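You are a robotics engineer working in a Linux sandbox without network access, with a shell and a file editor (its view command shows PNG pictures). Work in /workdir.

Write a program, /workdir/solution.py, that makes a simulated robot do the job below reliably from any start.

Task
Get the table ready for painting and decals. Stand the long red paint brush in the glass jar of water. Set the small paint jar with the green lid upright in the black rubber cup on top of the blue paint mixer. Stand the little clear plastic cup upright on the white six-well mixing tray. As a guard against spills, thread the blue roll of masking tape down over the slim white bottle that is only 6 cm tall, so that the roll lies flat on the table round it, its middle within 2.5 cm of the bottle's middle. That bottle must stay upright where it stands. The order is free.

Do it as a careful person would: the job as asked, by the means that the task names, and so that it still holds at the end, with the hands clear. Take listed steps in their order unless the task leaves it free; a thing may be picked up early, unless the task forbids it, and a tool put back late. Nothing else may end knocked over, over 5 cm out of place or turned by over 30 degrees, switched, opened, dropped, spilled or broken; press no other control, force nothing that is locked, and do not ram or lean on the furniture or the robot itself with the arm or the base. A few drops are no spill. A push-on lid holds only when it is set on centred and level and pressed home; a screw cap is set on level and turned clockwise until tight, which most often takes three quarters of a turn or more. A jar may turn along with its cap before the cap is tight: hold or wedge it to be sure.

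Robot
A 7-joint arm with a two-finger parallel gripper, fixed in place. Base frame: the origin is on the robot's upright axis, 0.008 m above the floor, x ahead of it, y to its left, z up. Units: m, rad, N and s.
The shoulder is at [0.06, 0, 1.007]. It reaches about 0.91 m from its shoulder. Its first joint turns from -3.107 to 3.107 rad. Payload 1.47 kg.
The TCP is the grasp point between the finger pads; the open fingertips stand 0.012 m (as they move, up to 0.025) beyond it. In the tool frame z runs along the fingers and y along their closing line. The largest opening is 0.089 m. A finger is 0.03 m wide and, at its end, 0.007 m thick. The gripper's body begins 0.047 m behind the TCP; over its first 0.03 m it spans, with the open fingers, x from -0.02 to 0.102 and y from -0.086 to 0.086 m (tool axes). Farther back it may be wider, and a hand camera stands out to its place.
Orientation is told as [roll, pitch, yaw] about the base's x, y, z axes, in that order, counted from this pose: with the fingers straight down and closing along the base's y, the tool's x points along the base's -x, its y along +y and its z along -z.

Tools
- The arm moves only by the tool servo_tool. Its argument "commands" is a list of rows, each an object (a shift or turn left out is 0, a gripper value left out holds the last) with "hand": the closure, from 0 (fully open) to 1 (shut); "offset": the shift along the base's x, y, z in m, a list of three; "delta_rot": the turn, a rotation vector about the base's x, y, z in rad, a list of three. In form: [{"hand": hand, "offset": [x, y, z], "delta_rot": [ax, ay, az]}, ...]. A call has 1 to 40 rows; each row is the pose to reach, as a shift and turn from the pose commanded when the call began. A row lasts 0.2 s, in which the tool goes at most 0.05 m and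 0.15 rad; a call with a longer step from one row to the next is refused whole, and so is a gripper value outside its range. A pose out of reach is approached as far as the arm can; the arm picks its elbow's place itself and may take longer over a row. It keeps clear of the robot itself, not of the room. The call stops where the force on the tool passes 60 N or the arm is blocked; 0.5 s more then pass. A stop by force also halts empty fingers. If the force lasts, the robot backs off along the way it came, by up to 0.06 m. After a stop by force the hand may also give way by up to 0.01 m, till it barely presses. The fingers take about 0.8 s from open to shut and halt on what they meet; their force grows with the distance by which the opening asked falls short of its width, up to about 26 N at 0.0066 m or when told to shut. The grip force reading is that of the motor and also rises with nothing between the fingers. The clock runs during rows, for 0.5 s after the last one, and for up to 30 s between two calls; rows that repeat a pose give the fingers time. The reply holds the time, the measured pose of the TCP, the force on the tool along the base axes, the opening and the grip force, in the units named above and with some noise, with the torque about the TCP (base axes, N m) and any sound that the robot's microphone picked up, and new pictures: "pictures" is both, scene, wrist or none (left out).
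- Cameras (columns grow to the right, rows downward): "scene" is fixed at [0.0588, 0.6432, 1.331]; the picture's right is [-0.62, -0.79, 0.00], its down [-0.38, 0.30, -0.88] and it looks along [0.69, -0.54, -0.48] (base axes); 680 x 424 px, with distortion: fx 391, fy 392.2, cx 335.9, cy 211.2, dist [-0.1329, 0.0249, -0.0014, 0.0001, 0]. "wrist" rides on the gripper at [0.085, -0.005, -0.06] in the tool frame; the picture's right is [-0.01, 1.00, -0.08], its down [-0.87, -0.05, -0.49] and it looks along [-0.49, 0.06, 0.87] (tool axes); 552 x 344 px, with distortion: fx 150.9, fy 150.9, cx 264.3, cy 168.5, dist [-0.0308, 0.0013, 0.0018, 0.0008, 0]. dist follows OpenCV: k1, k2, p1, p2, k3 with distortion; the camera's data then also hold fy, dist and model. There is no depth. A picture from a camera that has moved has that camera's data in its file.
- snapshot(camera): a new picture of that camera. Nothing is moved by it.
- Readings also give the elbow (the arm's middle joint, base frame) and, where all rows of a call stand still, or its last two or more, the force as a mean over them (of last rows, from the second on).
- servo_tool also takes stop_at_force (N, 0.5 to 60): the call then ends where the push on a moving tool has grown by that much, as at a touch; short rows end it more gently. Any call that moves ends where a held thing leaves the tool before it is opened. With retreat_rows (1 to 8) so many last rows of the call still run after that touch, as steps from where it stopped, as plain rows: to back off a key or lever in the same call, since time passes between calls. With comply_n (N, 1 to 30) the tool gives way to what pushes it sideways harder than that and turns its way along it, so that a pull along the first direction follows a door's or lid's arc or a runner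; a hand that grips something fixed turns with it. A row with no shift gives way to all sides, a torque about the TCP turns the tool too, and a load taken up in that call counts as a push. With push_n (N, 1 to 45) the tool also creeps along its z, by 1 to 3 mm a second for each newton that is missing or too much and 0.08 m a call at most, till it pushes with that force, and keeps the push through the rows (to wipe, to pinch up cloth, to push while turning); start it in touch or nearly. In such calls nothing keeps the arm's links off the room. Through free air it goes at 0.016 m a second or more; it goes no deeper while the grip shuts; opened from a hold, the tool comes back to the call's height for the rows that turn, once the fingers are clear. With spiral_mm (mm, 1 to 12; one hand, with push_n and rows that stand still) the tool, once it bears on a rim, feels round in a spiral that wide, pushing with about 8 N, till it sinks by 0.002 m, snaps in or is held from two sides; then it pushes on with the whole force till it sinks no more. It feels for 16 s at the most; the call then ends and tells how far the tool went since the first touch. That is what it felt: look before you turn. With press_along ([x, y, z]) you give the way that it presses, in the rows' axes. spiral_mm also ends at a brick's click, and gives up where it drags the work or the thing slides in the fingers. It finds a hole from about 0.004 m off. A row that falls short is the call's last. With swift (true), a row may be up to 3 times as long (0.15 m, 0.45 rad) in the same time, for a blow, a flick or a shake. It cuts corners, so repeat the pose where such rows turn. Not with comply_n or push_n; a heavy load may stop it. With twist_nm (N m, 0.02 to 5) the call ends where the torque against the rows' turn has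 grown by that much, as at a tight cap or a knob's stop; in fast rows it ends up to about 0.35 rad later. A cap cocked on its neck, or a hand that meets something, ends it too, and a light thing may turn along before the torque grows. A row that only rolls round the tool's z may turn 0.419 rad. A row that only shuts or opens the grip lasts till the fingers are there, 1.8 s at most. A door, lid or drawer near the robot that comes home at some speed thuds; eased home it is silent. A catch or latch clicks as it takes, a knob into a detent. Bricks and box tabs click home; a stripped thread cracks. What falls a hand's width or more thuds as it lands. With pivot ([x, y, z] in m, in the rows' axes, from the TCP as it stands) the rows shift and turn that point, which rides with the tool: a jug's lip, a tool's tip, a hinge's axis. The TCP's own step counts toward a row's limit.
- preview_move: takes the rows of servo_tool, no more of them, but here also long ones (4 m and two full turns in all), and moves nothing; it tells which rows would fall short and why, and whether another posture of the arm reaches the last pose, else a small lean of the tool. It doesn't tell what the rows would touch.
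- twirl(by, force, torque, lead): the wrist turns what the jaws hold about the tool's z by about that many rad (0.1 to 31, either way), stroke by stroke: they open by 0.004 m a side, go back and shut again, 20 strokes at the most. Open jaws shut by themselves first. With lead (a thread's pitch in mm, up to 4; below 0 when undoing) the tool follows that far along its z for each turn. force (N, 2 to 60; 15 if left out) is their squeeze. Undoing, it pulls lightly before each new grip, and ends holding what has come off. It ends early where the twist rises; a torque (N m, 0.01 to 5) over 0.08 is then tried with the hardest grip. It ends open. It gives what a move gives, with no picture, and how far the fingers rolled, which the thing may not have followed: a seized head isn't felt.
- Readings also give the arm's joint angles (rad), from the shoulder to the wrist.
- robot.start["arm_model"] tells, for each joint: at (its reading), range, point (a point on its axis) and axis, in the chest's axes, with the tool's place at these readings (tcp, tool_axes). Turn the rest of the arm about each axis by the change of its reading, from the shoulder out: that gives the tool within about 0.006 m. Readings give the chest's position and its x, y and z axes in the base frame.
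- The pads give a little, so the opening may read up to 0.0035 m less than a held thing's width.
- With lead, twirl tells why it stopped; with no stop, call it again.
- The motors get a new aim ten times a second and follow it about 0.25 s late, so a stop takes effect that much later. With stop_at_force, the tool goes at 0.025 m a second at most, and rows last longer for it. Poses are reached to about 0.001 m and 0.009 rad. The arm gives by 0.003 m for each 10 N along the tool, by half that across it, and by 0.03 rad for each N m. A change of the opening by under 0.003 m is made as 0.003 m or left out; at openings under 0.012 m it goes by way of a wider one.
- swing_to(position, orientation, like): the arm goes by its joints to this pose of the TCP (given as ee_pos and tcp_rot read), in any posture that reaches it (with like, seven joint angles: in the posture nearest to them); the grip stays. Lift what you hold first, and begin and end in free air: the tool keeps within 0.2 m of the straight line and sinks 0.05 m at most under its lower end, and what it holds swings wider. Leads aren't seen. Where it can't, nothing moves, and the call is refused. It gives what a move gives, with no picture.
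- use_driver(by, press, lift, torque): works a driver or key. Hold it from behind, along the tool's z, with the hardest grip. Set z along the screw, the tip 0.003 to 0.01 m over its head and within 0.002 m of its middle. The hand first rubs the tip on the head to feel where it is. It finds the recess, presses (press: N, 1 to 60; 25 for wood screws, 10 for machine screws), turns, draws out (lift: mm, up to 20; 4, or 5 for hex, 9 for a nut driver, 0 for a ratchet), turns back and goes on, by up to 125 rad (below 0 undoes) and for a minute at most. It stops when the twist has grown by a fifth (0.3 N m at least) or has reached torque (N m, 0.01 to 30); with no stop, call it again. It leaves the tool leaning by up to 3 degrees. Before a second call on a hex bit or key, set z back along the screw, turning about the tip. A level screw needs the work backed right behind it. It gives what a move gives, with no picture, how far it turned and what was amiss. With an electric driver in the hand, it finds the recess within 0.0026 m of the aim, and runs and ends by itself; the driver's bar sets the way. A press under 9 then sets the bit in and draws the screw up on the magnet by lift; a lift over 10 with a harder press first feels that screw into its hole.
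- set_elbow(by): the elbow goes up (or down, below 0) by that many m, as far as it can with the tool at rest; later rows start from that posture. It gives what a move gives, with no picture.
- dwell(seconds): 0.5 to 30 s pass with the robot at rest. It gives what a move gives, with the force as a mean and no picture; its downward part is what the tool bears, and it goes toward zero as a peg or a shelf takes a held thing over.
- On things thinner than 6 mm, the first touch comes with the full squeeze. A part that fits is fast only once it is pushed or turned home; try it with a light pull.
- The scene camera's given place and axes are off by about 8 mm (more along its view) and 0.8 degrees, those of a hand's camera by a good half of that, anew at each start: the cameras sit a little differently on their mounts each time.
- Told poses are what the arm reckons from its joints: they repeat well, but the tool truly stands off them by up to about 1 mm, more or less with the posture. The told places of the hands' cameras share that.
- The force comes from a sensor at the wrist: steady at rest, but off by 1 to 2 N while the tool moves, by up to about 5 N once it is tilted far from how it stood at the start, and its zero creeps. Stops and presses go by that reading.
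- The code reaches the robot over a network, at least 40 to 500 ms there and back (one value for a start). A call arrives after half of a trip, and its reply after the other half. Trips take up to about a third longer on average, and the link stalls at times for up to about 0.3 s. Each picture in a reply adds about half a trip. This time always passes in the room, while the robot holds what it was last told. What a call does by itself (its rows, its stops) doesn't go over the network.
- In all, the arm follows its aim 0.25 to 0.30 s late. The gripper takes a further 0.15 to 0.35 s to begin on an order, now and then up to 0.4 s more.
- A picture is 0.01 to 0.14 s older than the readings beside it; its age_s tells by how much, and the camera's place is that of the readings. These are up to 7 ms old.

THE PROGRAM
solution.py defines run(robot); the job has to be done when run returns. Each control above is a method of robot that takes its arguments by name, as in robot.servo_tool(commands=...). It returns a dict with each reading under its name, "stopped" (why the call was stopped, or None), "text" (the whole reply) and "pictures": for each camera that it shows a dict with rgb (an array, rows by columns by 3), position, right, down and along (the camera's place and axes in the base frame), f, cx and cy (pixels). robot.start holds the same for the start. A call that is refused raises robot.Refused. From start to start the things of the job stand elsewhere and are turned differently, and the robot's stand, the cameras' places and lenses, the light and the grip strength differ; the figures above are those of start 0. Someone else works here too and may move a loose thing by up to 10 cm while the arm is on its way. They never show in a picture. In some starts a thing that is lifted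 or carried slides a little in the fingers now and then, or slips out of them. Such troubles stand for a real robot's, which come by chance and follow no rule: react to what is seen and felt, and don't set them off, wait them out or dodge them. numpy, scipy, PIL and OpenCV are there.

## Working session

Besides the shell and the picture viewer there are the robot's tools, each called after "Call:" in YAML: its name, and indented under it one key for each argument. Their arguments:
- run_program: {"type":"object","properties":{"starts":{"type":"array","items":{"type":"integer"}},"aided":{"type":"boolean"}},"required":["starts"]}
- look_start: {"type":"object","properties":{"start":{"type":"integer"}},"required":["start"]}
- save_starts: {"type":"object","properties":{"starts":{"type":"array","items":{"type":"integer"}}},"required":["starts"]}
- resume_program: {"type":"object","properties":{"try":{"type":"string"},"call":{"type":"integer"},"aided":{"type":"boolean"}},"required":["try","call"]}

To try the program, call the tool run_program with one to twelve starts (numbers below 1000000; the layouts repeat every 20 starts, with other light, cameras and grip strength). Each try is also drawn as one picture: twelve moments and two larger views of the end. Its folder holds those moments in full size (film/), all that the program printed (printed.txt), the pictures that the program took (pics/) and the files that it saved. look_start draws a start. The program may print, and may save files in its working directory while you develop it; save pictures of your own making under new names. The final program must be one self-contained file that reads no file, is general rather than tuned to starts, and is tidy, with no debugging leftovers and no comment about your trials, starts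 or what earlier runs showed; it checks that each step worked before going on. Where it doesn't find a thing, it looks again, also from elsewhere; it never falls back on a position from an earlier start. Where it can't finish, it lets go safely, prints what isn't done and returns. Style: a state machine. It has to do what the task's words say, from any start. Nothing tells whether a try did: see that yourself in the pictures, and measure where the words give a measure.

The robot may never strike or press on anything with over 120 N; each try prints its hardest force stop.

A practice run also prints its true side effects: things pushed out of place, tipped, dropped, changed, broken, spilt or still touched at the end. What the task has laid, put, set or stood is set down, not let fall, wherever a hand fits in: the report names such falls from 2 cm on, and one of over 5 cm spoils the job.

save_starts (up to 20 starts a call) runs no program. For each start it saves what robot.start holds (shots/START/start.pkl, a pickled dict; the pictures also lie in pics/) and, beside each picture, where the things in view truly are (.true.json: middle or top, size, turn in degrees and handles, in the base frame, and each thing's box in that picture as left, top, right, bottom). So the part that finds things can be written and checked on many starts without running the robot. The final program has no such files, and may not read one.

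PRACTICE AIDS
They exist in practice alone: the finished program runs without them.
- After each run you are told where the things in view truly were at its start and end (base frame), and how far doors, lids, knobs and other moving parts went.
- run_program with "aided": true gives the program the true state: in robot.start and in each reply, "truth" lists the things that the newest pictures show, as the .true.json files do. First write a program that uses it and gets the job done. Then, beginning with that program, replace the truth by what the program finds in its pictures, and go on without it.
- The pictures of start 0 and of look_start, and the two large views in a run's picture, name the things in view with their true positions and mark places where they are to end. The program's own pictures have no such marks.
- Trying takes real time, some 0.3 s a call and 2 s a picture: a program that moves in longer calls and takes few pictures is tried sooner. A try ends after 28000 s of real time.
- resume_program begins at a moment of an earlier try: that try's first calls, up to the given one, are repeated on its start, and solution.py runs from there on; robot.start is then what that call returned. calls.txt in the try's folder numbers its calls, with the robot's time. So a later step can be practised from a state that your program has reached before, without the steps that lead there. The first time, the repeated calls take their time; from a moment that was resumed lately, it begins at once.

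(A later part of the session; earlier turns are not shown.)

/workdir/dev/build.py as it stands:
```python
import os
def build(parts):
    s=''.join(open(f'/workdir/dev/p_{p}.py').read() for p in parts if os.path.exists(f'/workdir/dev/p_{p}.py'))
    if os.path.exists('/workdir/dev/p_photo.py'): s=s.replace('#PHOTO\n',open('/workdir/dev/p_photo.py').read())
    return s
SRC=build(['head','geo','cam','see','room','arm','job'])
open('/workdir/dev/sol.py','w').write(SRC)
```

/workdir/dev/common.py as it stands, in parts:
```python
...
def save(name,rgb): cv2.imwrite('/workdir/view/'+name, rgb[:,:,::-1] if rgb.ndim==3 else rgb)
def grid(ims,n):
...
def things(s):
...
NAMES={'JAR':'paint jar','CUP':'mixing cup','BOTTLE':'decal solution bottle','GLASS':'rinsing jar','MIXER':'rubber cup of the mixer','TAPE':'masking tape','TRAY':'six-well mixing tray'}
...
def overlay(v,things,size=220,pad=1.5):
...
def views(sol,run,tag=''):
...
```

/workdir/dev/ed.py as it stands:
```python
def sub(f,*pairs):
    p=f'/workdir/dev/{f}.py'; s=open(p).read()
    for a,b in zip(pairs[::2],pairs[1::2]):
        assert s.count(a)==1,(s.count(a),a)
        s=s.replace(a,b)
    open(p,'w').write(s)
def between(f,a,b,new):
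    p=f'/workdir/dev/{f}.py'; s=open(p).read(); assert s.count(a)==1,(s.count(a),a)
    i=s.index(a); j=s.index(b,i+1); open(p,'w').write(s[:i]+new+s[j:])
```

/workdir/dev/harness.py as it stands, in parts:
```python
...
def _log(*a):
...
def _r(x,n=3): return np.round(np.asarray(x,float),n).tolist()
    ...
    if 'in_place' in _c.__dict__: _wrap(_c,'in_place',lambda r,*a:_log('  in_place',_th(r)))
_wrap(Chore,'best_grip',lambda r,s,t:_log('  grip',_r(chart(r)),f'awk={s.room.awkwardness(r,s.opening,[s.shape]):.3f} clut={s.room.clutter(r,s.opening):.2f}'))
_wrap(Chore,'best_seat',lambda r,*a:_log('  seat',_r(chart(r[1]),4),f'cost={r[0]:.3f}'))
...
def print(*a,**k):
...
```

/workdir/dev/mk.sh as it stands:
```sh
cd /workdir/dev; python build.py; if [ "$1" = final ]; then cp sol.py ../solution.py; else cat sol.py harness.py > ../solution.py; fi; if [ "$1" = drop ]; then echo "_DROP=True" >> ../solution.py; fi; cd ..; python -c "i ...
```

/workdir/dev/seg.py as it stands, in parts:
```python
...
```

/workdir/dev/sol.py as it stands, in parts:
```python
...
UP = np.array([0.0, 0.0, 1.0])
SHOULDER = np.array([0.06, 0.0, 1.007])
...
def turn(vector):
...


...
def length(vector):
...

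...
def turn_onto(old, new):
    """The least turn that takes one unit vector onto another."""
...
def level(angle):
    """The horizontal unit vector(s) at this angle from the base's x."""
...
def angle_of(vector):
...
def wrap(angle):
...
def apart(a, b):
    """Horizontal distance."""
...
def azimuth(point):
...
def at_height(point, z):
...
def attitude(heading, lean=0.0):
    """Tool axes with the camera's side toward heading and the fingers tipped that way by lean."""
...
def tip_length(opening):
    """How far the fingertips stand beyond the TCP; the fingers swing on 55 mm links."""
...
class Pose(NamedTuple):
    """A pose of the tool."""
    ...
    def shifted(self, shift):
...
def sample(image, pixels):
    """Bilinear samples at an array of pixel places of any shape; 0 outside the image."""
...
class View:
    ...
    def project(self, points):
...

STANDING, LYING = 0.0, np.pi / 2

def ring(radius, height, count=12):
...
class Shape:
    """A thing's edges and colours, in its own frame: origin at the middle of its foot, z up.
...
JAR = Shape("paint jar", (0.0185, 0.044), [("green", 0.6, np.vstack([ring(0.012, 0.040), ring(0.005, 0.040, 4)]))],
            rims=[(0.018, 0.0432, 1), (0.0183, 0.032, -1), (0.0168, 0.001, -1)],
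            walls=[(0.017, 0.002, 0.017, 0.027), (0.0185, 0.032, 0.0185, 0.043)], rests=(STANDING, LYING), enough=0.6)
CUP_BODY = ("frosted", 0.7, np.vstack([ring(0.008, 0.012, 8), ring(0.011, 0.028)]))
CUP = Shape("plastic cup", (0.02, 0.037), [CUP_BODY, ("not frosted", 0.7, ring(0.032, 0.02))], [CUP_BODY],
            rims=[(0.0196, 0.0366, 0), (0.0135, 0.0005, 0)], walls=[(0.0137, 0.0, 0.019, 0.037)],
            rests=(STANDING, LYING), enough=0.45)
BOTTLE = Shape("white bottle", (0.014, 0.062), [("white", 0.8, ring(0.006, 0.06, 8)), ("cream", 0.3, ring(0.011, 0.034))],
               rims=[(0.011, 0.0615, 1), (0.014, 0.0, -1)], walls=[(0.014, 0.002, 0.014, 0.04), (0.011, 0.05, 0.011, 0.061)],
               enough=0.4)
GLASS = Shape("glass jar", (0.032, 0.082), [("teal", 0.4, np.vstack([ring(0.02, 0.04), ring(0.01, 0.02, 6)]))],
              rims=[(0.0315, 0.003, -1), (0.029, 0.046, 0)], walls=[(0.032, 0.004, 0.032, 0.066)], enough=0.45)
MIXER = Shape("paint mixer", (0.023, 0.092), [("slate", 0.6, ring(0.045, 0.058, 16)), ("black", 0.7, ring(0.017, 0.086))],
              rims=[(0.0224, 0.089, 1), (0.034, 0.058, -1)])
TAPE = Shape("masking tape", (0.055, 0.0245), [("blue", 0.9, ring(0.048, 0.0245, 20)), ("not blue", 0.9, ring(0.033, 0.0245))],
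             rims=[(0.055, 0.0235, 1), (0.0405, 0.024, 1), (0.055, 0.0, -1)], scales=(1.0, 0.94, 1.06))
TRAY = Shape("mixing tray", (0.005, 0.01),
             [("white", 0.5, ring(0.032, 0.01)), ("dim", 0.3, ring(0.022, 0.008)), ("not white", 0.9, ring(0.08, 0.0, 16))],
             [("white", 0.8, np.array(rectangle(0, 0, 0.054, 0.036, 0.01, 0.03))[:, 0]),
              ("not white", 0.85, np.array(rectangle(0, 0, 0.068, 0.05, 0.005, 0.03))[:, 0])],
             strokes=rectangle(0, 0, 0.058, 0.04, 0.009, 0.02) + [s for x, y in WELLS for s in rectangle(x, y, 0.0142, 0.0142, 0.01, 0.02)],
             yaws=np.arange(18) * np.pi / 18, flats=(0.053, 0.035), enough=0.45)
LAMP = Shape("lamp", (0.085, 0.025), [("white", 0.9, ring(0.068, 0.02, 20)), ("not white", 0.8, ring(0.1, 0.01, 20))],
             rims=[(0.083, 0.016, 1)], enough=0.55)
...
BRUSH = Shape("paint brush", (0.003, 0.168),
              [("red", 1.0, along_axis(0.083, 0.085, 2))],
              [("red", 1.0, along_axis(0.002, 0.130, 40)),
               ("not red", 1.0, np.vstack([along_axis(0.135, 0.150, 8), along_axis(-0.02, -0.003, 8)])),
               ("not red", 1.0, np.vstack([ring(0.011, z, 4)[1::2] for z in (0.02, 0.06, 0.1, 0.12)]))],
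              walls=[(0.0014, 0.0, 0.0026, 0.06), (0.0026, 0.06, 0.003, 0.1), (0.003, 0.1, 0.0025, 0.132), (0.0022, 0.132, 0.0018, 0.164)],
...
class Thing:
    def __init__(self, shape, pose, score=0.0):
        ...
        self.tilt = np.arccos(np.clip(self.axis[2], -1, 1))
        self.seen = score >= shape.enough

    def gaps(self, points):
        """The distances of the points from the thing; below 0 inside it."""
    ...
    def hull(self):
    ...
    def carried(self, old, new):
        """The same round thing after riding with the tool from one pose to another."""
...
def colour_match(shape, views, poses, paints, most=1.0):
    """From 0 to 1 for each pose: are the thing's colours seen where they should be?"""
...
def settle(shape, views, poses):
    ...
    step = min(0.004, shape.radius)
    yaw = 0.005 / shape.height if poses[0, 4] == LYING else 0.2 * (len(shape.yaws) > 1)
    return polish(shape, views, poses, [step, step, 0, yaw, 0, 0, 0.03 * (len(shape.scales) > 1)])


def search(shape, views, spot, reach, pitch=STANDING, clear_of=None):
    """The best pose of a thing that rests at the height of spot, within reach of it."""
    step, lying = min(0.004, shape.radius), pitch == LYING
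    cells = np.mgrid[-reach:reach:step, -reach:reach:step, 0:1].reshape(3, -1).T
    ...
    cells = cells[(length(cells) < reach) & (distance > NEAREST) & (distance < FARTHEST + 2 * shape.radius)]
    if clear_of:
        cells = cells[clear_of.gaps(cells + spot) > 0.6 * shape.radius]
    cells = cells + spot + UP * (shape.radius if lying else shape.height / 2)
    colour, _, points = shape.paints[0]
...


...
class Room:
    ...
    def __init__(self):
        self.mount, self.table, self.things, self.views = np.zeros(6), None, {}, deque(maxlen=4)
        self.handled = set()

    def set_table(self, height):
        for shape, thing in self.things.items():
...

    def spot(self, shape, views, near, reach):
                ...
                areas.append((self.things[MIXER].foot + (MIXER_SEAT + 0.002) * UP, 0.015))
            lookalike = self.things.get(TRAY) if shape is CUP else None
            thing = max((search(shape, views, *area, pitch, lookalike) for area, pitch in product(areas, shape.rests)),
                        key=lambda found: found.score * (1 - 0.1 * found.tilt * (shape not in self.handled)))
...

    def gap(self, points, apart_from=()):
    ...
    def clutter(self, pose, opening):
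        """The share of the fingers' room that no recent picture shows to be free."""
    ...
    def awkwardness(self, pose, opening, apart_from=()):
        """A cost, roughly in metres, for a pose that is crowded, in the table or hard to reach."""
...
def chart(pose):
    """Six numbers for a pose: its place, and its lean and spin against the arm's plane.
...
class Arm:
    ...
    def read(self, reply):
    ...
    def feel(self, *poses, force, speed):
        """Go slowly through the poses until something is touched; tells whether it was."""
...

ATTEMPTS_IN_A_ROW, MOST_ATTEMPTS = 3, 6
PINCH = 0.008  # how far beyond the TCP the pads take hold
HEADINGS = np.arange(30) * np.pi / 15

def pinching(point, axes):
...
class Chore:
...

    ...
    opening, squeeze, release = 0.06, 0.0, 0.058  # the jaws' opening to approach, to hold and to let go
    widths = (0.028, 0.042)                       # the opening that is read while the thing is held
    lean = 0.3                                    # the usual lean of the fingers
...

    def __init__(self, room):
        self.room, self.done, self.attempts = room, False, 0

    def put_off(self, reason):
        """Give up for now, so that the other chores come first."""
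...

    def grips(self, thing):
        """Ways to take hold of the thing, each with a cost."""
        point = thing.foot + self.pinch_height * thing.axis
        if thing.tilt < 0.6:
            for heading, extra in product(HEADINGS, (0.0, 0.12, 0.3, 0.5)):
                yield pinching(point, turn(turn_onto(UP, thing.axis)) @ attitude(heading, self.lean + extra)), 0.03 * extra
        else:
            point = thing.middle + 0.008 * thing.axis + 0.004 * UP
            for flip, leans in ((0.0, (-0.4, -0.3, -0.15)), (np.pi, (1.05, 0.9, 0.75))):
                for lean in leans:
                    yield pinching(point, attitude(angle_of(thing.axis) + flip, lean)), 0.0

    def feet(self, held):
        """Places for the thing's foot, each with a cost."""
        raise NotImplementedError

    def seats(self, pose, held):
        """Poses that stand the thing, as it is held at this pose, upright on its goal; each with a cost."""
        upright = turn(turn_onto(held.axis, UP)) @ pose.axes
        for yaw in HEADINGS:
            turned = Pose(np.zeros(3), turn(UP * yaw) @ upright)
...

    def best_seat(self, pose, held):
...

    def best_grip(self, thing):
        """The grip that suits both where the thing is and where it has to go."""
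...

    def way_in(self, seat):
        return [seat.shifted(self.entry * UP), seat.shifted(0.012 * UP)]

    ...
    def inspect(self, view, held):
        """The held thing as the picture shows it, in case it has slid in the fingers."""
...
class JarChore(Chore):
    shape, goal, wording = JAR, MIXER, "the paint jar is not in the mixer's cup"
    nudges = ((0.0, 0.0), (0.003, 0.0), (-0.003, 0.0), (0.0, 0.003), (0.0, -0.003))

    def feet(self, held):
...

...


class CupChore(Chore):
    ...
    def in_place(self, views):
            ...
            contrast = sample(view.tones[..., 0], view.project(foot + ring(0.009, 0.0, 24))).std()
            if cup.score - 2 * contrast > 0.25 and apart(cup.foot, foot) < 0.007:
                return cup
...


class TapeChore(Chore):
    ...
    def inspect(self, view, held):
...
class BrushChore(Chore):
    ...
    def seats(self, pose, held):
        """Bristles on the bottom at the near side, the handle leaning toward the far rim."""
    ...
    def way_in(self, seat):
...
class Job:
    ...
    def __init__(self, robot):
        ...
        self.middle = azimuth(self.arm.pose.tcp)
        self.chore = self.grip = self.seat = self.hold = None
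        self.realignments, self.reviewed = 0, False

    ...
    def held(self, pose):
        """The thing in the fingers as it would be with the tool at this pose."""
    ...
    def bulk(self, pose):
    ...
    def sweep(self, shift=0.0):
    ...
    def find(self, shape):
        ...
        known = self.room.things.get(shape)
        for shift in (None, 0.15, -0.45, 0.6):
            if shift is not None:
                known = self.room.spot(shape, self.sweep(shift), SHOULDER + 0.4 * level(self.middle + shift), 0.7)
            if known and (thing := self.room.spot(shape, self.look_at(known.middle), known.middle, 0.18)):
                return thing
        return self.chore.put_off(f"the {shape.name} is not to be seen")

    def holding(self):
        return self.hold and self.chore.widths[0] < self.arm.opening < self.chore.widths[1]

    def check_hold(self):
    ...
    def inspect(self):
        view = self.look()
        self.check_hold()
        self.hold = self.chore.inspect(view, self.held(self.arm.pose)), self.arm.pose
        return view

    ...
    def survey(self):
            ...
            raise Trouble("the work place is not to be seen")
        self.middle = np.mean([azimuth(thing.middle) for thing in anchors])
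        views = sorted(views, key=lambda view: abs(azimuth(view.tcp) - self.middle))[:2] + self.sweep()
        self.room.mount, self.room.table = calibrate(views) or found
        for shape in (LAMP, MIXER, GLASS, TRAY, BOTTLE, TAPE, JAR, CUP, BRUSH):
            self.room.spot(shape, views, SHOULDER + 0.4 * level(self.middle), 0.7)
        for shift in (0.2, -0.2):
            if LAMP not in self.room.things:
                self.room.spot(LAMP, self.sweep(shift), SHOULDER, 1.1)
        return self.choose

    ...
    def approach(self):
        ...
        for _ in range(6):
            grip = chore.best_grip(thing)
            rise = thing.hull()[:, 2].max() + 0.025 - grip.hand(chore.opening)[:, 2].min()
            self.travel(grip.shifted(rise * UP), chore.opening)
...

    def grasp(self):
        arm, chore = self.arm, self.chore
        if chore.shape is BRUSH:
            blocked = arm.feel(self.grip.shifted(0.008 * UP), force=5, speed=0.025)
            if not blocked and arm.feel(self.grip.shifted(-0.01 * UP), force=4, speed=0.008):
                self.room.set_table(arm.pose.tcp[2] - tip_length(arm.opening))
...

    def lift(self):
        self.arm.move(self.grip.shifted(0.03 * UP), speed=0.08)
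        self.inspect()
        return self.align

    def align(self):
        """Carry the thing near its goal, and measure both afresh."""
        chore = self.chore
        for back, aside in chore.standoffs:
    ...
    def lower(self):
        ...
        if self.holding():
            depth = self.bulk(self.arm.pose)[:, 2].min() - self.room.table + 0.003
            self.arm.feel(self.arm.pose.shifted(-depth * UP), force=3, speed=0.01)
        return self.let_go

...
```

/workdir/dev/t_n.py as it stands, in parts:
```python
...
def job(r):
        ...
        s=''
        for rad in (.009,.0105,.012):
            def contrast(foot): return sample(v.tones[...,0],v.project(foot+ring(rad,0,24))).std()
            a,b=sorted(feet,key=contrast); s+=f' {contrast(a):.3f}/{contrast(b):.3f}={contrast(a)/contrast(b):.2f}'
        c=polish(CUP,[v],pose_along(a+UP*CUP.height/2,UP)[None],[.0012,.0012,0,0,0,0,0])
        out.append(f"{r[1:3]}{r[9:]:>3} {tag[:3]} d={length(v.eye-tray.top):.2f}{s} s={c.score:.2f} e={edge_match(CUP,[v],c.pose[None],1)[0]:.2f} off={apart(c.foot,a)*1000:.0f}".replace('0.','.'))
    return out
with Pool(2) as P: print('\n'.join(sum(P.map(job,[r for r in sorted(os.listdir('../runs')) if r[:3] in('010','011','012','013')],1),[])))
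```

```bash
cd /workdir/dev; cat > t_p.py <<'E'
# dropped things: scores of each rest at the true place
import build,sol,sys
from sol import *
from common import *
from multiprocessing import Pool
cv2.setNumThreads(1)
def job(a):
    r,key,k=a.split(','); sh=getattr(sol,key); V=views(sol,r,'locate:'+sh.name); n=NAMES[key]
    def tr(v):
        T=[t for t in v.e['truth'] if t['name']==n and t.get('tilt',0)>30]
        return T[0] if T else None
    V=[v for v in V if tr(v) and sample(v.unhidden,v.project(np.array([tr(v)['centre']])))[0]>.5]
    if not V: print(a,'none'); return []
    c=np.array(tr(V[0])['centre']); V=[v for v in V if apart(tr(v)['centre'],c)<.004]
    V=sorted(V[:int(k)],key=lambda v:length(v.eye-c))[:2]; sp=at_height(c,V[0].table)
    R=[search(sh,V,sp,.025,p) for p in (0.,LYING,np.pi)]
    print(a,'tilt',tr(V[0])['tilt'],'d',[round(float(length(v.eye-c)),2) for v in V],[(round(float(t.score),2),round(float(colour_match(sh,V,t.pose[None],sh.all_paints)[0]),2),round(float(apart(t.middle,c)*1000))) for t in R])
    t=R[1 if tr(V[0])['tilt']<130 else 2]
    return [overlay(v,[t],150,1.9) for v in (V*2)[:2]]
with Pool(2) as P: save('p.png',grid(sum(P.map(job,sys.argv[1:],1),[]),8))
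E
python t_p.py 014_start22,JAR,4 014_start23,JAR,4 014_start27,JAR,4 014_start29,JAR,9 014_start33,JAR,9 013_start29,JAR,4 013_start23,JAR,4 014_start22,CUP,4 014_start23,CUP,4 014_start29,CUP,4 013_start23,CUP,4 013_start29,CUP,4
```

```text
014_start23,JAR,4 tilt 88 d [0.23, 0.24] [(0.42, 1.0, 3), (0.64, 1.0, 1), (0.45, 1.0, 1)]
014_start27,JAR,4 tilt 88 d [0.25, 0.27] [(0.41, 1.0, 7), (0.55, 1.0, 1), (0.46, 1.0, 8)]
014_start33,JAR,9 tilt 180 d [0.24, 0.24] [(0.7, 1.0, 12), (0.4, 1.0, 3), (0.73, 1.0, 1)]
013_start23,JAR,4 tilt 88 d [0.2, 0.23] [(0.42, 0.99, 6), (0.67, 1.0, 1), (0.41, 1.0, 7)]
014_start23,CUP,4 tilt 82 d [0.24, 0.26] [(0.27, 1.0, 4), (0.42, 1.0, 14), (0.3, 1.0, 6)]
013_start23,CUP,4 tilt 82 d [0.23, 0.25] [(0.44, 1.0, 4), (0.55, 1.0, 2), (0.38, 1.0, 2)]
014_start22,JAR,4 tilt 180 d [0.23, 0.23] [(0.66, 1.0, 0), (0.35, 1.0, 3), (0.83, 1.0, 0)]
014_start29,JAR,9 tilt 87 d [0.22, 0.24] [(0.27, 0.98, 18), (0.45, 1.0, 4), (0.24, 1.0, 9)]
013_start29,JAR,4 tilt 88 d [0.23, 0.24] [(0.49, 1.0, 11), (0.68, 1.0, 2), (0.39, 1.0, 4)]
014_start22,CUP,4 tilt 82 d [0.23, 0.23] [(0.43, 1.0, 4), (0.42, 0.88, 7), (0.38, 1.0, 4)]
014_start29,CUP,4 tilt 82 d [0.21, 0.21] [(0.3, 1.0, 4), (0.39, 1.0, 9), (0.3, 1.0, 4)]
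013_start29,CUP,4 tilt 82 d [0.37, 0.38] [(0.39, 1.0, 4), (0.51, 1.0, 16), (0.33, 1.0, 5)]
```

View /workdir/view/p.png

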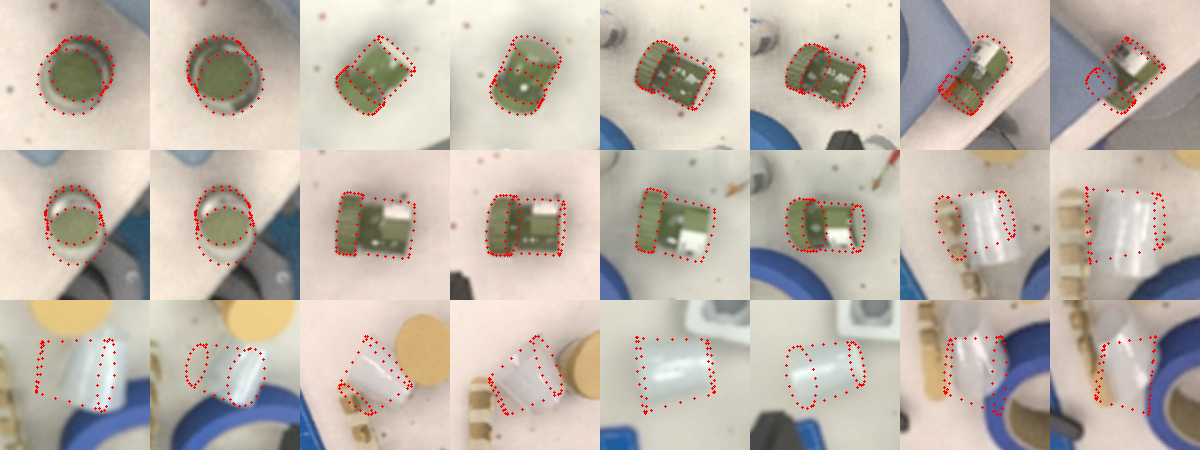

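```bash
cd /workdir/dev; cat > e2.py <<'E'
from ed import *
sub('p_see','STANDING, LYING = 0.0, np.pi / 2','STANDING, LYING, INVERTED = 0.0, np.pi / 2, np.pi',
'''0.0185, 0.043)], rests=(STANDING, LYING), enough=0.6)''','''0.0185, 0.043)],
            rests=(STANDING, LYING - 0.035, INVERTED), enough=0.6)''',
'rests=(STANDING, LYING), enough=0.45','rests=(STANDING, LYING - 0.15), enough=0.45',
'''        self.seen = score >= shape.enough
''','''        self.lying = abs(self.tilt - LYING) < 0.6
        self.seen = score >= shape.enough * (0.85 if self.lying and STANDING in shape.rests else 1.0)
''',
'if poses[0, 4] == LYING else','if np.sin(poses[0, 4]) > 0.8 else',
'min(0.004, shape.radius), pitch == LYING','min(0.004, shape.radius), np.sin(pitch) > 0.8',
'(shape.radius if lying else','(shape.radius - np.cos(pitch) * shape.height / 2 if lying else')
E
python e2.py; sed -i 's/for p in (0.,LYING,np.pi)/for p in (*sh.rests[:2],np.pi)/' t_p.py
sed -i 's/^def job(a):/exec(os.environ.get("X",""))\ndef job(a):/' t_p.py
C="014_start22,CUP,4 014_start23,CUP,4 014_start29,CUP,4 013_start23,CUP,4 013_start29,CUP,4"
python t_p.py $C | sort; cp ../view/p.png /tmp/a.png
X='CUP.all_paints=[("frosted",0.95,np.vstack([ring(0.011,0.004),ring(0.013,0.018),ring(0.015,0.033)]))]' python t_p.py $C | sort; cp ../view/p.png /tmp/b.png
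X='CUP.all_paints=[("frosted",0.95,np.vstack([ring(0.011,0.004),ring(0.013,0.018),ring(0.015,0.033)]))];CUP.rims=[(0.0196, 0.0366, 1), (0.0135, 0.0005, -1)];CUP.walls=CUP.walls*2' python t_p.py $C | sort; cp ../view/p.png /tmp/c.png
python -c "
import cv2,numpy as np
cv2.imwrite('../view/p.png',np.vstack([cv2.resize(np.hstack([i[:150],i[150:,:300]]),None,fx=.8,fy=.8) for i in map(cv2.imread,['/tmp/a.png','/tmp/b.png','/tmp/c.png'])]))"
```

```text
013_start23,CUP,4 tilt 82 d [0.23, 0.25] [(0.44, 1.0, 4), (0.58, 1.0, 1), (0.38, 1.0, 2)]
013_start29,CUP,4 tilt 82 d [0.37, 0.38] [(0.39, 1.0, 4), (0.53, 1.0, 14), (0.33, 1.0, 5)]
014_start22,CUP,4 tilt 82 d [0.23, 0.23] [(0.43, 1.0, 4), (0.53, 1.0, 1), (0.38, 1.0, 4)]
014_start23,CUP,4 tilt 82 d [0.24, 0.26] [(0.27, 1.0, 4), (0.42, 1.0, 12), (0.3, 1.0, 6)]
014_start29,CUP,4 tilt 82 d [0.21, 0.21] [(0.3, 1.0, 4), (0.43, 1.0, 11), (0.3, 1.0, 4)]
013_start23,CUP,4 tilt 82 d [0.23, 0.25] [(0.35, 0.85, 3), (0.53, 0.92, 1), (0.36, 0.95, 3)]
013_start29,CUP,4 tilt 82 d [0.37, 0.38] [(0.33, 0.85, 4), (0.53, 0.94, 3), (0.26, 0.79, 5)]
014_start22,CUP,4 tilt 82 d [0.23, 0.23] [(0.36, 0.85, 3), (0.49, 0.92, 1), (0.34, 0.89, 3)]
014_start23,CUP,4 tilt 82 d [0.24, 0.26] [(0.22, 0.8, 4), (0.32, 0.74, 1), (0.21, 0.7, 6)]
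014_start29,CUP,4 tilt 82 d [0.21, 0.21] [(0.25, 0.83, 4), (0.48, 0.97, 2), (0.29, 0.95, 4)]
013_start23,CUP,4 tilt 82 d [0.23, 0.25] [(0.4, 0.85, 4), (0.71, 0.92, 1), (0.4, 0.95, 2)]
013_start29,CUP,4 tilt 82 d [0.37, 0.38] [(0.42, 0.86, 3), (0.67, 0.94, 3), (0.41, 0.86, 9)]
014_start22,CUP,4 tilt 82 d [0.23, 0.23] [(0.42, 0.85, 4), (0.66, 0.92, 2), (0.39, 0.89, 3)]
014_start23,CUP,4 tilt 82 d [0.24, 0.26] [(0.25, 0.8, 4), (0.44, 0.76, 2), (0.23, 0.69, 6)]
014_start29,CUP,4 tilt 82 d [0.21, 0.21] [(0.27, 0.84, 4), (0.59, 0.97, 1), (0.29, 0.95, 4)]
```

View /workdir/view/p.png

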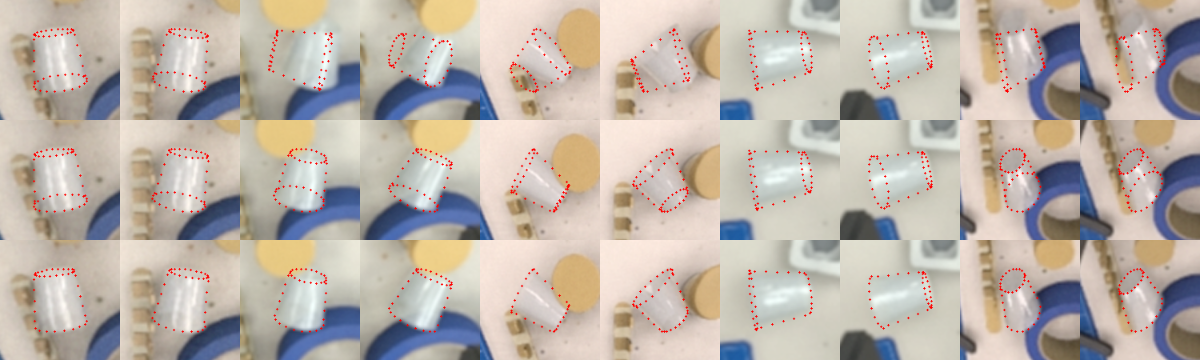

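```bash
cd /workdir/dev; sed -i 's/^def job(/exec(os.environ.get("X",""))\ndef job(/' t_e.py; python t_e.py 012 CUP | cut -c1-200; X='CUP.all_paints=[("frosted",0.9,np.vstack([ring(0.011,0.004),ring(0.013,0.018),ring(0.015,0.033)]))];CUP.rims=[(0.0196, 0.0366, 1), (0.0135, 0.0005, -1)];CUP.walls=CUP.walls*2' python t_e.py 012 CUP | cut -c1-200
```

```text
CUP survey true min 0.50 (1) med 0.62 | false max 0.52 (1 [-0.34, 0.31]) | err med 1.1 max 2.8 (16) lying/standing 0.76
CUP locate true min 0.50 (18) med 0.69 | false max 0.36 (21 [-0.22, -0.23]) | err med 1.1 max 1.6 (16) lying/standing 0.68
CUP hover true min 0.08 (30) med 0.71 | false max 0.46 (24 [-0.36, -0.02]) | err med 1.0 max 4.4 (30) lying/standing 0.95
CUP survey true min 0.54 (30) med 0.69 | false max 0.54 (12 [0.06, 0.22]) | err med 1.2 max 2.5 (16) lying/standing 0.87
CUP locate true min 0.55 (18) med 0.73 | false max 0.32 (14 [-0.19, -0.19]) | err med 1.0 max 1.8 (16) lying/standing 0.75
CUP hover true min 0.12 (30) med 0.77 | false max 0.28 (16 [-0.3, -0.03]) | err med 0.9 max 2.1 (26) lying/standing 0.82
```

```bash
cd /workdir/dev; cat > e3.py <<'E'
from ed import *
between('p_see','CUP_BODY = ','BOTTLE = ','''CUP = Shape("plastic cup", (0.02, 0.037),
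            [("frosted", 0.7, np.vstack([ring(0.008, 0.012, 8), ring(0.011, 0.028)])), ("not frosted", 0.7, ring(0.032, 0.02))],
            [("frosted", 0.9, np.vstack([ring(0.011, 0.004), ring(0.013, 0.018), ring(0.015, 0.033)]))],
            rims=[(0.0196, 0.0366, 1), (0.0135, 0.0005, -1)], walls=[(0.0137, 0.0, 0.0163, 0.018), (0.0163, 0.018, 0.019, 0.037)],
            rests=(STANDING, LYING - 0.15), enough=0.45)
''')
sub('p_see','pitch=STANDING, clear_of=None)','pitch=STANDING, clear_of=())',
'''    if clear_of:
        cells = cells[clear_of.gaps(''','''    for other in clear_of:
        cells = cells[other.gaps(''')
sub('p_room','lookalike = self.things.get(TRAY) if shape is CUP else None','others = [self.things[other] for other in (LAMP, TRAY) if other in self.things and other is not shape]',
'pitch, lookalike)','pitch, others)',
'self.handled = set()','self.handled, self.clearings = set(), []')
between('p_job','''    def grips(self, thing):
        """Ways to take''','    def feet(self, held):\n        """Places for','''    def grips(self, thing):
        """Ways to take hold of the thing that let it be stood on its goal, each with a cost."""
        if thing.tilt < 0.6:
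            for heading, extra in product(HEADINGS, (0.0, 0.12, 0.3, 0.5)):
                axes = turn(turn_onto(UP, thing.axis)) @ attitude(heading, self.lean + extra)
                yield pinching(thing.foot + self.pinch_height * thing.axis, axes), 0.03 * extra
        elif thing.lying and thing.axis @ level(azimuth(thing.middle)) < -0.6:
            for lean in (0.9, 0.75):
                yield pinching(thing.middle + 0.008 * thing.axis + 0.005 * UP, attitude(angle_of(-thing.axis), lean)), 0.0

    def makeshift_grips(self, thing):
        """Ways to take hold of a fallen thing just to lay it down more handily."""
        if thing.lying:
            for quarter, lean in product(range(4), (0.0, 0.3)):
                yield pinching(thing.middle + 0.004 * UP, attitude(angle_of(thing.axis) + quarter * np.pi / 2, lean))
        elif thing.tilt > LYING:
            for heading in HEADINGS:
                yield pinching(thing.middle + 0.006 * UP, attitude(heading, 0.85))

''')
between('p_job','    def best_grip(self, thing):','    def way_in(self, seat):\n        return [seat.shifted(self.entry','''    def trouble_with(self, grip):
        return self.room.awkwardness(grip, self.opening, [self.shape]) + 0.002 * abs(chart(grip)[5])

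    def best_grip(self, thing):
        """The grip that suits both where the thing is and where it has to go, and whether it is a makeshift."""
        def ranked(grips):
            weight = 0.08 if self.shape in self.room.handled else 0.03
            return sorted(((cost + trouble + weight * self.room.clutter(grip, self.opening), grip) for grip, cost in grips
                           if (trouble := self.trouble_with(grip)) < IMPOSSIBLE), key=itemgetter(0))

        seat_costs, best = {}, (np.inf, None, None)
        for cost, grip in ranked(self.grips(thing)):
            if cost < best[0]:
                kind = tuple(np.round(thing.axis @ grip.axes, 2))
                if kind not in seat_costs:
                    seat_costs[kind] = self.best_seat(grip, thing)[0]
                best = min(best, (cost + seat_costs[kind], cost, grip), key=itemgetter(0))
        _, cost, grip = best
        for makeshift_cost, makeshift in ranked((makeshift, 0.02) for makeshift in self.makeshift_grips(thing))[:1]:
            if grip is None or makeshift_cost < cost:
                return makeshift, True
        if grip is None:
            self.put_off(f"there is no room for the hand at the {self.shape.name}")
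        return grip, False

    def handy_place(self, pose, held):
        """A pose that lays the held thing down in the clear, turned so that it can be taken well."""
        axes, places = pose.axes if held.lying else attitude(0.0, -0.45), []
        for yaw, spot in product(HEADINGS, self.room.clearings):
            turned = Pose(np.zeros(3), turn(UP * yaw) @ axes)
            laid = held.carried(pose, turned)
            place = turned.shifted(at_height(spot - laid.middle, self.room.table - laid.hull()[:, 2].min()))
            laid = held.carried(pose, place)
            next_grip = min((self.trouble_with(grip) for grip, _ in self.grips(laid)), default=IMPOSSIBLE)
            crowding = max(0.04 - self.room.gap(laid.hull(), [self.shape]), 0)
            places.append((2 * self.trouble_with(place) + next_grip + crowding, place))
        return min(places, key=itemgetter(0))[1]

''')
sub('p_job','PINCH = 0.008 ','IMPOSSIBLE = 0.06  # the awkwardness from which on a grip is not tried\nPINCH = 0.008 ')
between('p_job','''    def grips(self, thing):
        """Across the handle''','''    def seats(self, pose, held):
        """Bristles''','''    def across(self, brush, back, toward):
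        """A grip across the handle, this far behind the brush's middle, with the camera toward one end."""
        point = brush.middle - back * brush.axis
        outward = azimuth(point)
        axes = attitude(outward + np.clip(wrap(angle_of(toward) - outward), -2.9, 2.9))
        return Pose(point + (tip_length(self.opening) - brush.radius) * UP, axes)

    def grips(self, thing):
        for back in (0.04, 0.031, 0.022, 0.013, 0.004):
            yield self.across(thing, back, -thing.axis), 0.4 * abs(back - 0.031)

    def makeshift_grips(self, thing):
        for back, side in product((0.0, 0.02, -0.02, 0.04, -0.04, 0.055, -0.055), (-1, 1)):
            yield self.across(thing, back, side * thing.axis)

''')
sub('p_job','            grip = chore.best_grip(thing)\n','            grip, self.makeshift = chore.best_grip(thing)\n',
'self.realignments, self.reviewed = 0, False','self.realignments, self.makeshift, self.reviewed = 0, False, False',
'''        self.inspect()
        return self.align
''','''        self.inspect()
        if not self.makeshift:
            return self.align
        self.grip = self.chore.handy_place(self.arm.pose, self.held(self.arm.pose))
        return self.put_back
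''',
'''    shape, goal, wording = JAR, MIXER, "the paint jar is not in the mixer's cup"
''','''    shape, goal, wording = JAR, MIXER, "the paint jar is not in the mixer's cup"
''',
'widths = (0.028, 0.042) ','widths = (0.028, 0.047) ',
'ATTEMPTS_IN_A_ROW, MOST_ATTEMPTS = 3, 6','ATTEMPTS_IN_A_ROW, MOST_ATTEMPTS = 4, 8',
'''        for shift in (None, 0.15, -0.45, 0.6):
            if shift is not None:
                known = self.room.spot(shape, self.sweep(shift), SHOULDER + 0.4 * level(self.middle + shift), 0.7)
            if known and (thing := self.room.spot(shape, self.look_at(known.middle), known.middle, 0.18)):
                return thing
''','''        if known and (thing := self.room.spot(shape, self.look_at(known.middle), known.middle, 0.18)):
            return thing
        for shift in (0.15, -0.15, 0.5):
            known = self.room.spot(shape, self.sweep(shift), self.centre, WORK_RADIUS)
            if known and (thing := self.room.spot(shape, self.look_at(known.middle), known.middle, 0.04)):
                return thing
''',
'''            self.room.spot(shape, views, SHOULDER + 0.4 * level(self.middle), 0.7)
        for shift in (0.2, -0.2):
            if LAMP not in self.room.things:
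                self.room.spot(LAMP, self.sweep(shift), SHOULDER, 1.1)
''','''            self.room.spot(shape, views, self.centre, WORK_RADIUS)
        for shift in (0.2, -0.2):
            if LAMP not in self.room.things:
                self.room.spot(LAMP, self.sweep(shift), SHOULDER, 1.1)
        loose = [self.room.things[chore.shape].middle for chore in self.chores if chore.shape in self.room.things]
        self.room.clearings = [(self.centre + spot) / 2 for spot in (self.centre, *loose)]
''',
'''        self.middle = np.mean([azimuth(thing.middle) for thing in anchors])
''','''        self.centre = np.mean([thing.middle for thing in anchors], axis=0)
        self.middle = np.mean([azimuth(thing.middle) for thing in anchors])
''',
'self.chore = self.grip = self.seat = self.hold = None','self.centre = self.chore = self.grip = self.seat = self.hold = None',
'HEADINGS = np','WORK_RADIUS = 0.55  # how far from the middle of the work place things are looked for\nHEADINGS = np',
'''            depth = self.bulk(self.arm.pose)[:, 2].min() - self.room.table + 0.003
            self.arm.feel(self.arm.pose.shifted(-depth * UP), force=3, speed=0.01)
''','''            depth = self.bulk(self.arm.pose)[:, 2].min() - self.room.table + 0.015
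            if not self.arm.feel(self.arm.pose.shifted(-depth * UP), force=3, speed=0.01):
                return self.finish
''')
E
python e3.py; python - <<'E'
import re
s=open('t_n.py').read().replace('(.009,.0105,.012)','(.009,)').replace('>.33','>.29').replace("print('\\n'.join(","print(' | '.join(").replace(' d={length(v.eye-tray.top):.2f}','').replace('/{contrast(b):.3f}={contrast(a)/contrast(b):.2f}','')
open('t_n.py','w').write(s)
E
python t_n.py
```

```text
10  1 ver .014 s=.49 e=.49 off=5 | 10 10 ver .045 s=.55 e=.55 off=1 | 10 10 loc .117 s=.26 e=.37 off=7 | 10 10 loc .074 s=.25 e=.34 off=9 | 10 11 ver .035 s=.62 e=.62 off=1 | 10  2 ver .013 s=.59 e=.59 off=2 | 10  3 ver .024 s=.71 e=.71 off=1 | 10  4 ver .026 s=.59 e=.61 off=1 | 10  6 ver .026 s=.54 e=.54 off=2 | 10  8 ver .032 s=.52 e=.52 off=3 | 11  0 ver .024 s=.58 e=.58 off=2 | 11  1 ver .019 s=.48 e=.48 off=5 | 11 13 ver .056 s=.62 e=.62 off=3 | 11 15 ver .013 s=.47 e=.48 off=3 | 11 19 ver .027 s=.63 e=.63 off=1 | 11  2 ver .016 s=.51 e=.52 off=0 | 11  3 ver .023 s=.56 e=.56 off=2 | 11  5 ver .049 s=.55 e=.55 off=1 | 11  7 ver .017 s=.65 e=.65 off=1 | 11  9 ver .052 s=.53 e=.53 off=2 | 12  1 ver .015 s=.45 e=.45 off=4 | 12 12 ver .033 s=.56 e=.56 off=2 | 12 14 ver .018 s=.60 e=.64 off=1 | 12 16 ver .018 s=.54 e=.54 off=0 | 12 17 ver .061 s=.58 e=.58 off=1 | 12 18 ver .021 s=.59 e=.59 off=0 | 12 21 loc .058 s=.30 e=.30 off=8 | 12 21 loc .061 s=.29 e=.29 off=9 | 12 24 ver .038 s=.45 e=.45 off=1 | 12 26 ver .019 s=.55 e=.55 off=2 | 12 28 ver .023 s=.47 e=.47 off=1 | 12 30 ver .032 s=.56 e=.56 off=2 | 12 31 ver .046 s=.46 e=.46 off=4 | 13 23 loc .118 s=.26 e=.34 off=9 | 13 23 loc .117 s=.39 e=.48 off=7 | 13 27 loc .123 s=.23 e=.26 off=8 | 13 27 loc .164 s=.27 e=.33 off=5 | 13 29 loc .122 s=.28 e=.31 off=4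 | 13 29 loc .109 s=.25 e=.32 off=7 | 13 33 loc .113 s=.13 e=.35 off=9 | 13 33 loc .106 s=.15 e=.35 off=7
```

```bash
cd /workdir/dev; cat > e4.py <<'E'
from ed import *
sub('p_job','if cup.score - 2 * contrast > 0.25 and apart(cup.foot, foot) < 0.007:','if cup.score - 2 * contrast > 0.27:',
'            self.room.spot(shape, views, self.centre, WORK_RADIUS)\n','            self.room.spot(shape, views, SHOULDER + 0.4 * level(self.middle), 0.7)\n',
'''        self.centre = np.mean([thing.middle for thing in anchors], axis=0)
''','',
'''        loose = [self.room.things[chore.shape].middle for chore in self.chores if chore.shape in self.room.things]
        self.room.clearings = [(self.centre + spot) / 2 for spot in (self.centre, *loose)]
''','''        self.room.lay_out()
''',
'self.centre = self.chore','self.chore','self.sweep(shift), self.centre,','self.sweep(shift), self.room.centre,','WORK_RADIUS = 0.55','WORK_RADIUS = 0.45',
'''            weight = 0.08 if self.shape in self.room.handled else 0.03
''','',
'''        seat_costs, best = {}, (np.inf, None, None)
''','''        weight, detour = (0.08, 0.015) if self.shape in self.room.handled else (0.03, 0.04)
        seat_costs, best = {}, (np.inf, None, None)
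''','(makeshift, 0.02) for','(makeshift, detour) for',
'''        return self.room.awkwardness(grip, self.opening, [self.shape]) + 0.002 * abs(chart(grip)[5])
''','''        misses = sum(length(grip.tcp - missed.tcp) < 0.008 and np.trace(grip.axes.T @ missed.axes) > 2.8 for missed in self.misses)
        return self.room.awkwardness(grip, self.opening, [self.shape]) + 0.002 * abs(chart(grip)[5]) + 0.015 * misses
''',
'self.room, self.done, self.attempts = room, False, 0','self.room, self.done, self.attempts, self.misses = room, False, 0, []',
'''        arm, chore = self.arm, self.chore
        if chore.shape is BRUSH:
''','''        arm, chore = self.arm, self.chore
        chore.misses.append(self.grip)
        if chore.shape is BRUSH:
''','''        self.check_hold()
        return self.lift''','''        self.check_hold()
        chore.misses.clear()
        return self.lift''')
sub('p_room','self.handled, self.clearings = set(), []','self.handled, self.centre, self.clearings = set(), None, []',
'''    def set_table''','''    def lay_out(self):
        """Note the middle of the work place, and spots among the loose things where one may be put down."""
        loose, goals = ([self.things[shape].middle for shape in shapes if shape in self.things]
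                        for shapes in ((BRUSH, JAR, CUP, TAPE), (GLASS, MIXER, TRAY, BOTTLE)))
        self.centre = np.mean(loose + goals, axis=0)
        self.clearings = [(spot + other) / 2 for spot, other in combinations([self.centre, self.centre, *loose], 2)]

    def set_table''')
sub('harness',"lambda r,s,t:_log('  grip',_r(chart(r)),f'awk={s.room.awkwardness(r,s.opening,[s.shape]):.3f} clut={s.room.clutter(r,s.opening):.2f}'))",
"lambda r,s,t:_log('  grip',_r(chart(r[0])),r[1],f'awk={s.room.awkwardness(r[0],s.opening,[s.shape]):.3f} clut={s.room.clutter(r[0],s.opening):.2f}'))\n_wrap(Chore,'handy_place',lambda r,s,*a:_log('  handy',_r(chart(r)),round(s.trouble_with(r),3)))")
E
python e4.py; rm e?.py; sh mk.sh drop; python seg.py 014_start27 'DROP paint brush' 12
```

```text
1350 dev/sol.py
DROP paint brush [.674,.118,.984]
PRINT set_down: INJECTED: the held thing left the tool
recover:paint brush
let_go:paint brush
choose:paint brush
locate:paint brush
spot  glass jar s=.70 m=[.7501,.1155,.8035] tilt=0 yaw=0 sc=1.00 ERR=[2.0,1.0,1.0] ttilt=0
in_place None
spot  paint brush s=.58 m=[.8666,.078,.7655] tilt=90 yaw=151 sc=1.00 ERR=[107.0,-18.0,-81.0] ttilt=30
approach:paint brush
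seat [.7474,.1156,.8704,-.2373,-1.1661,-.2008] cost=.048
PRINT approach: there is no room for the hand at the paint brush
```

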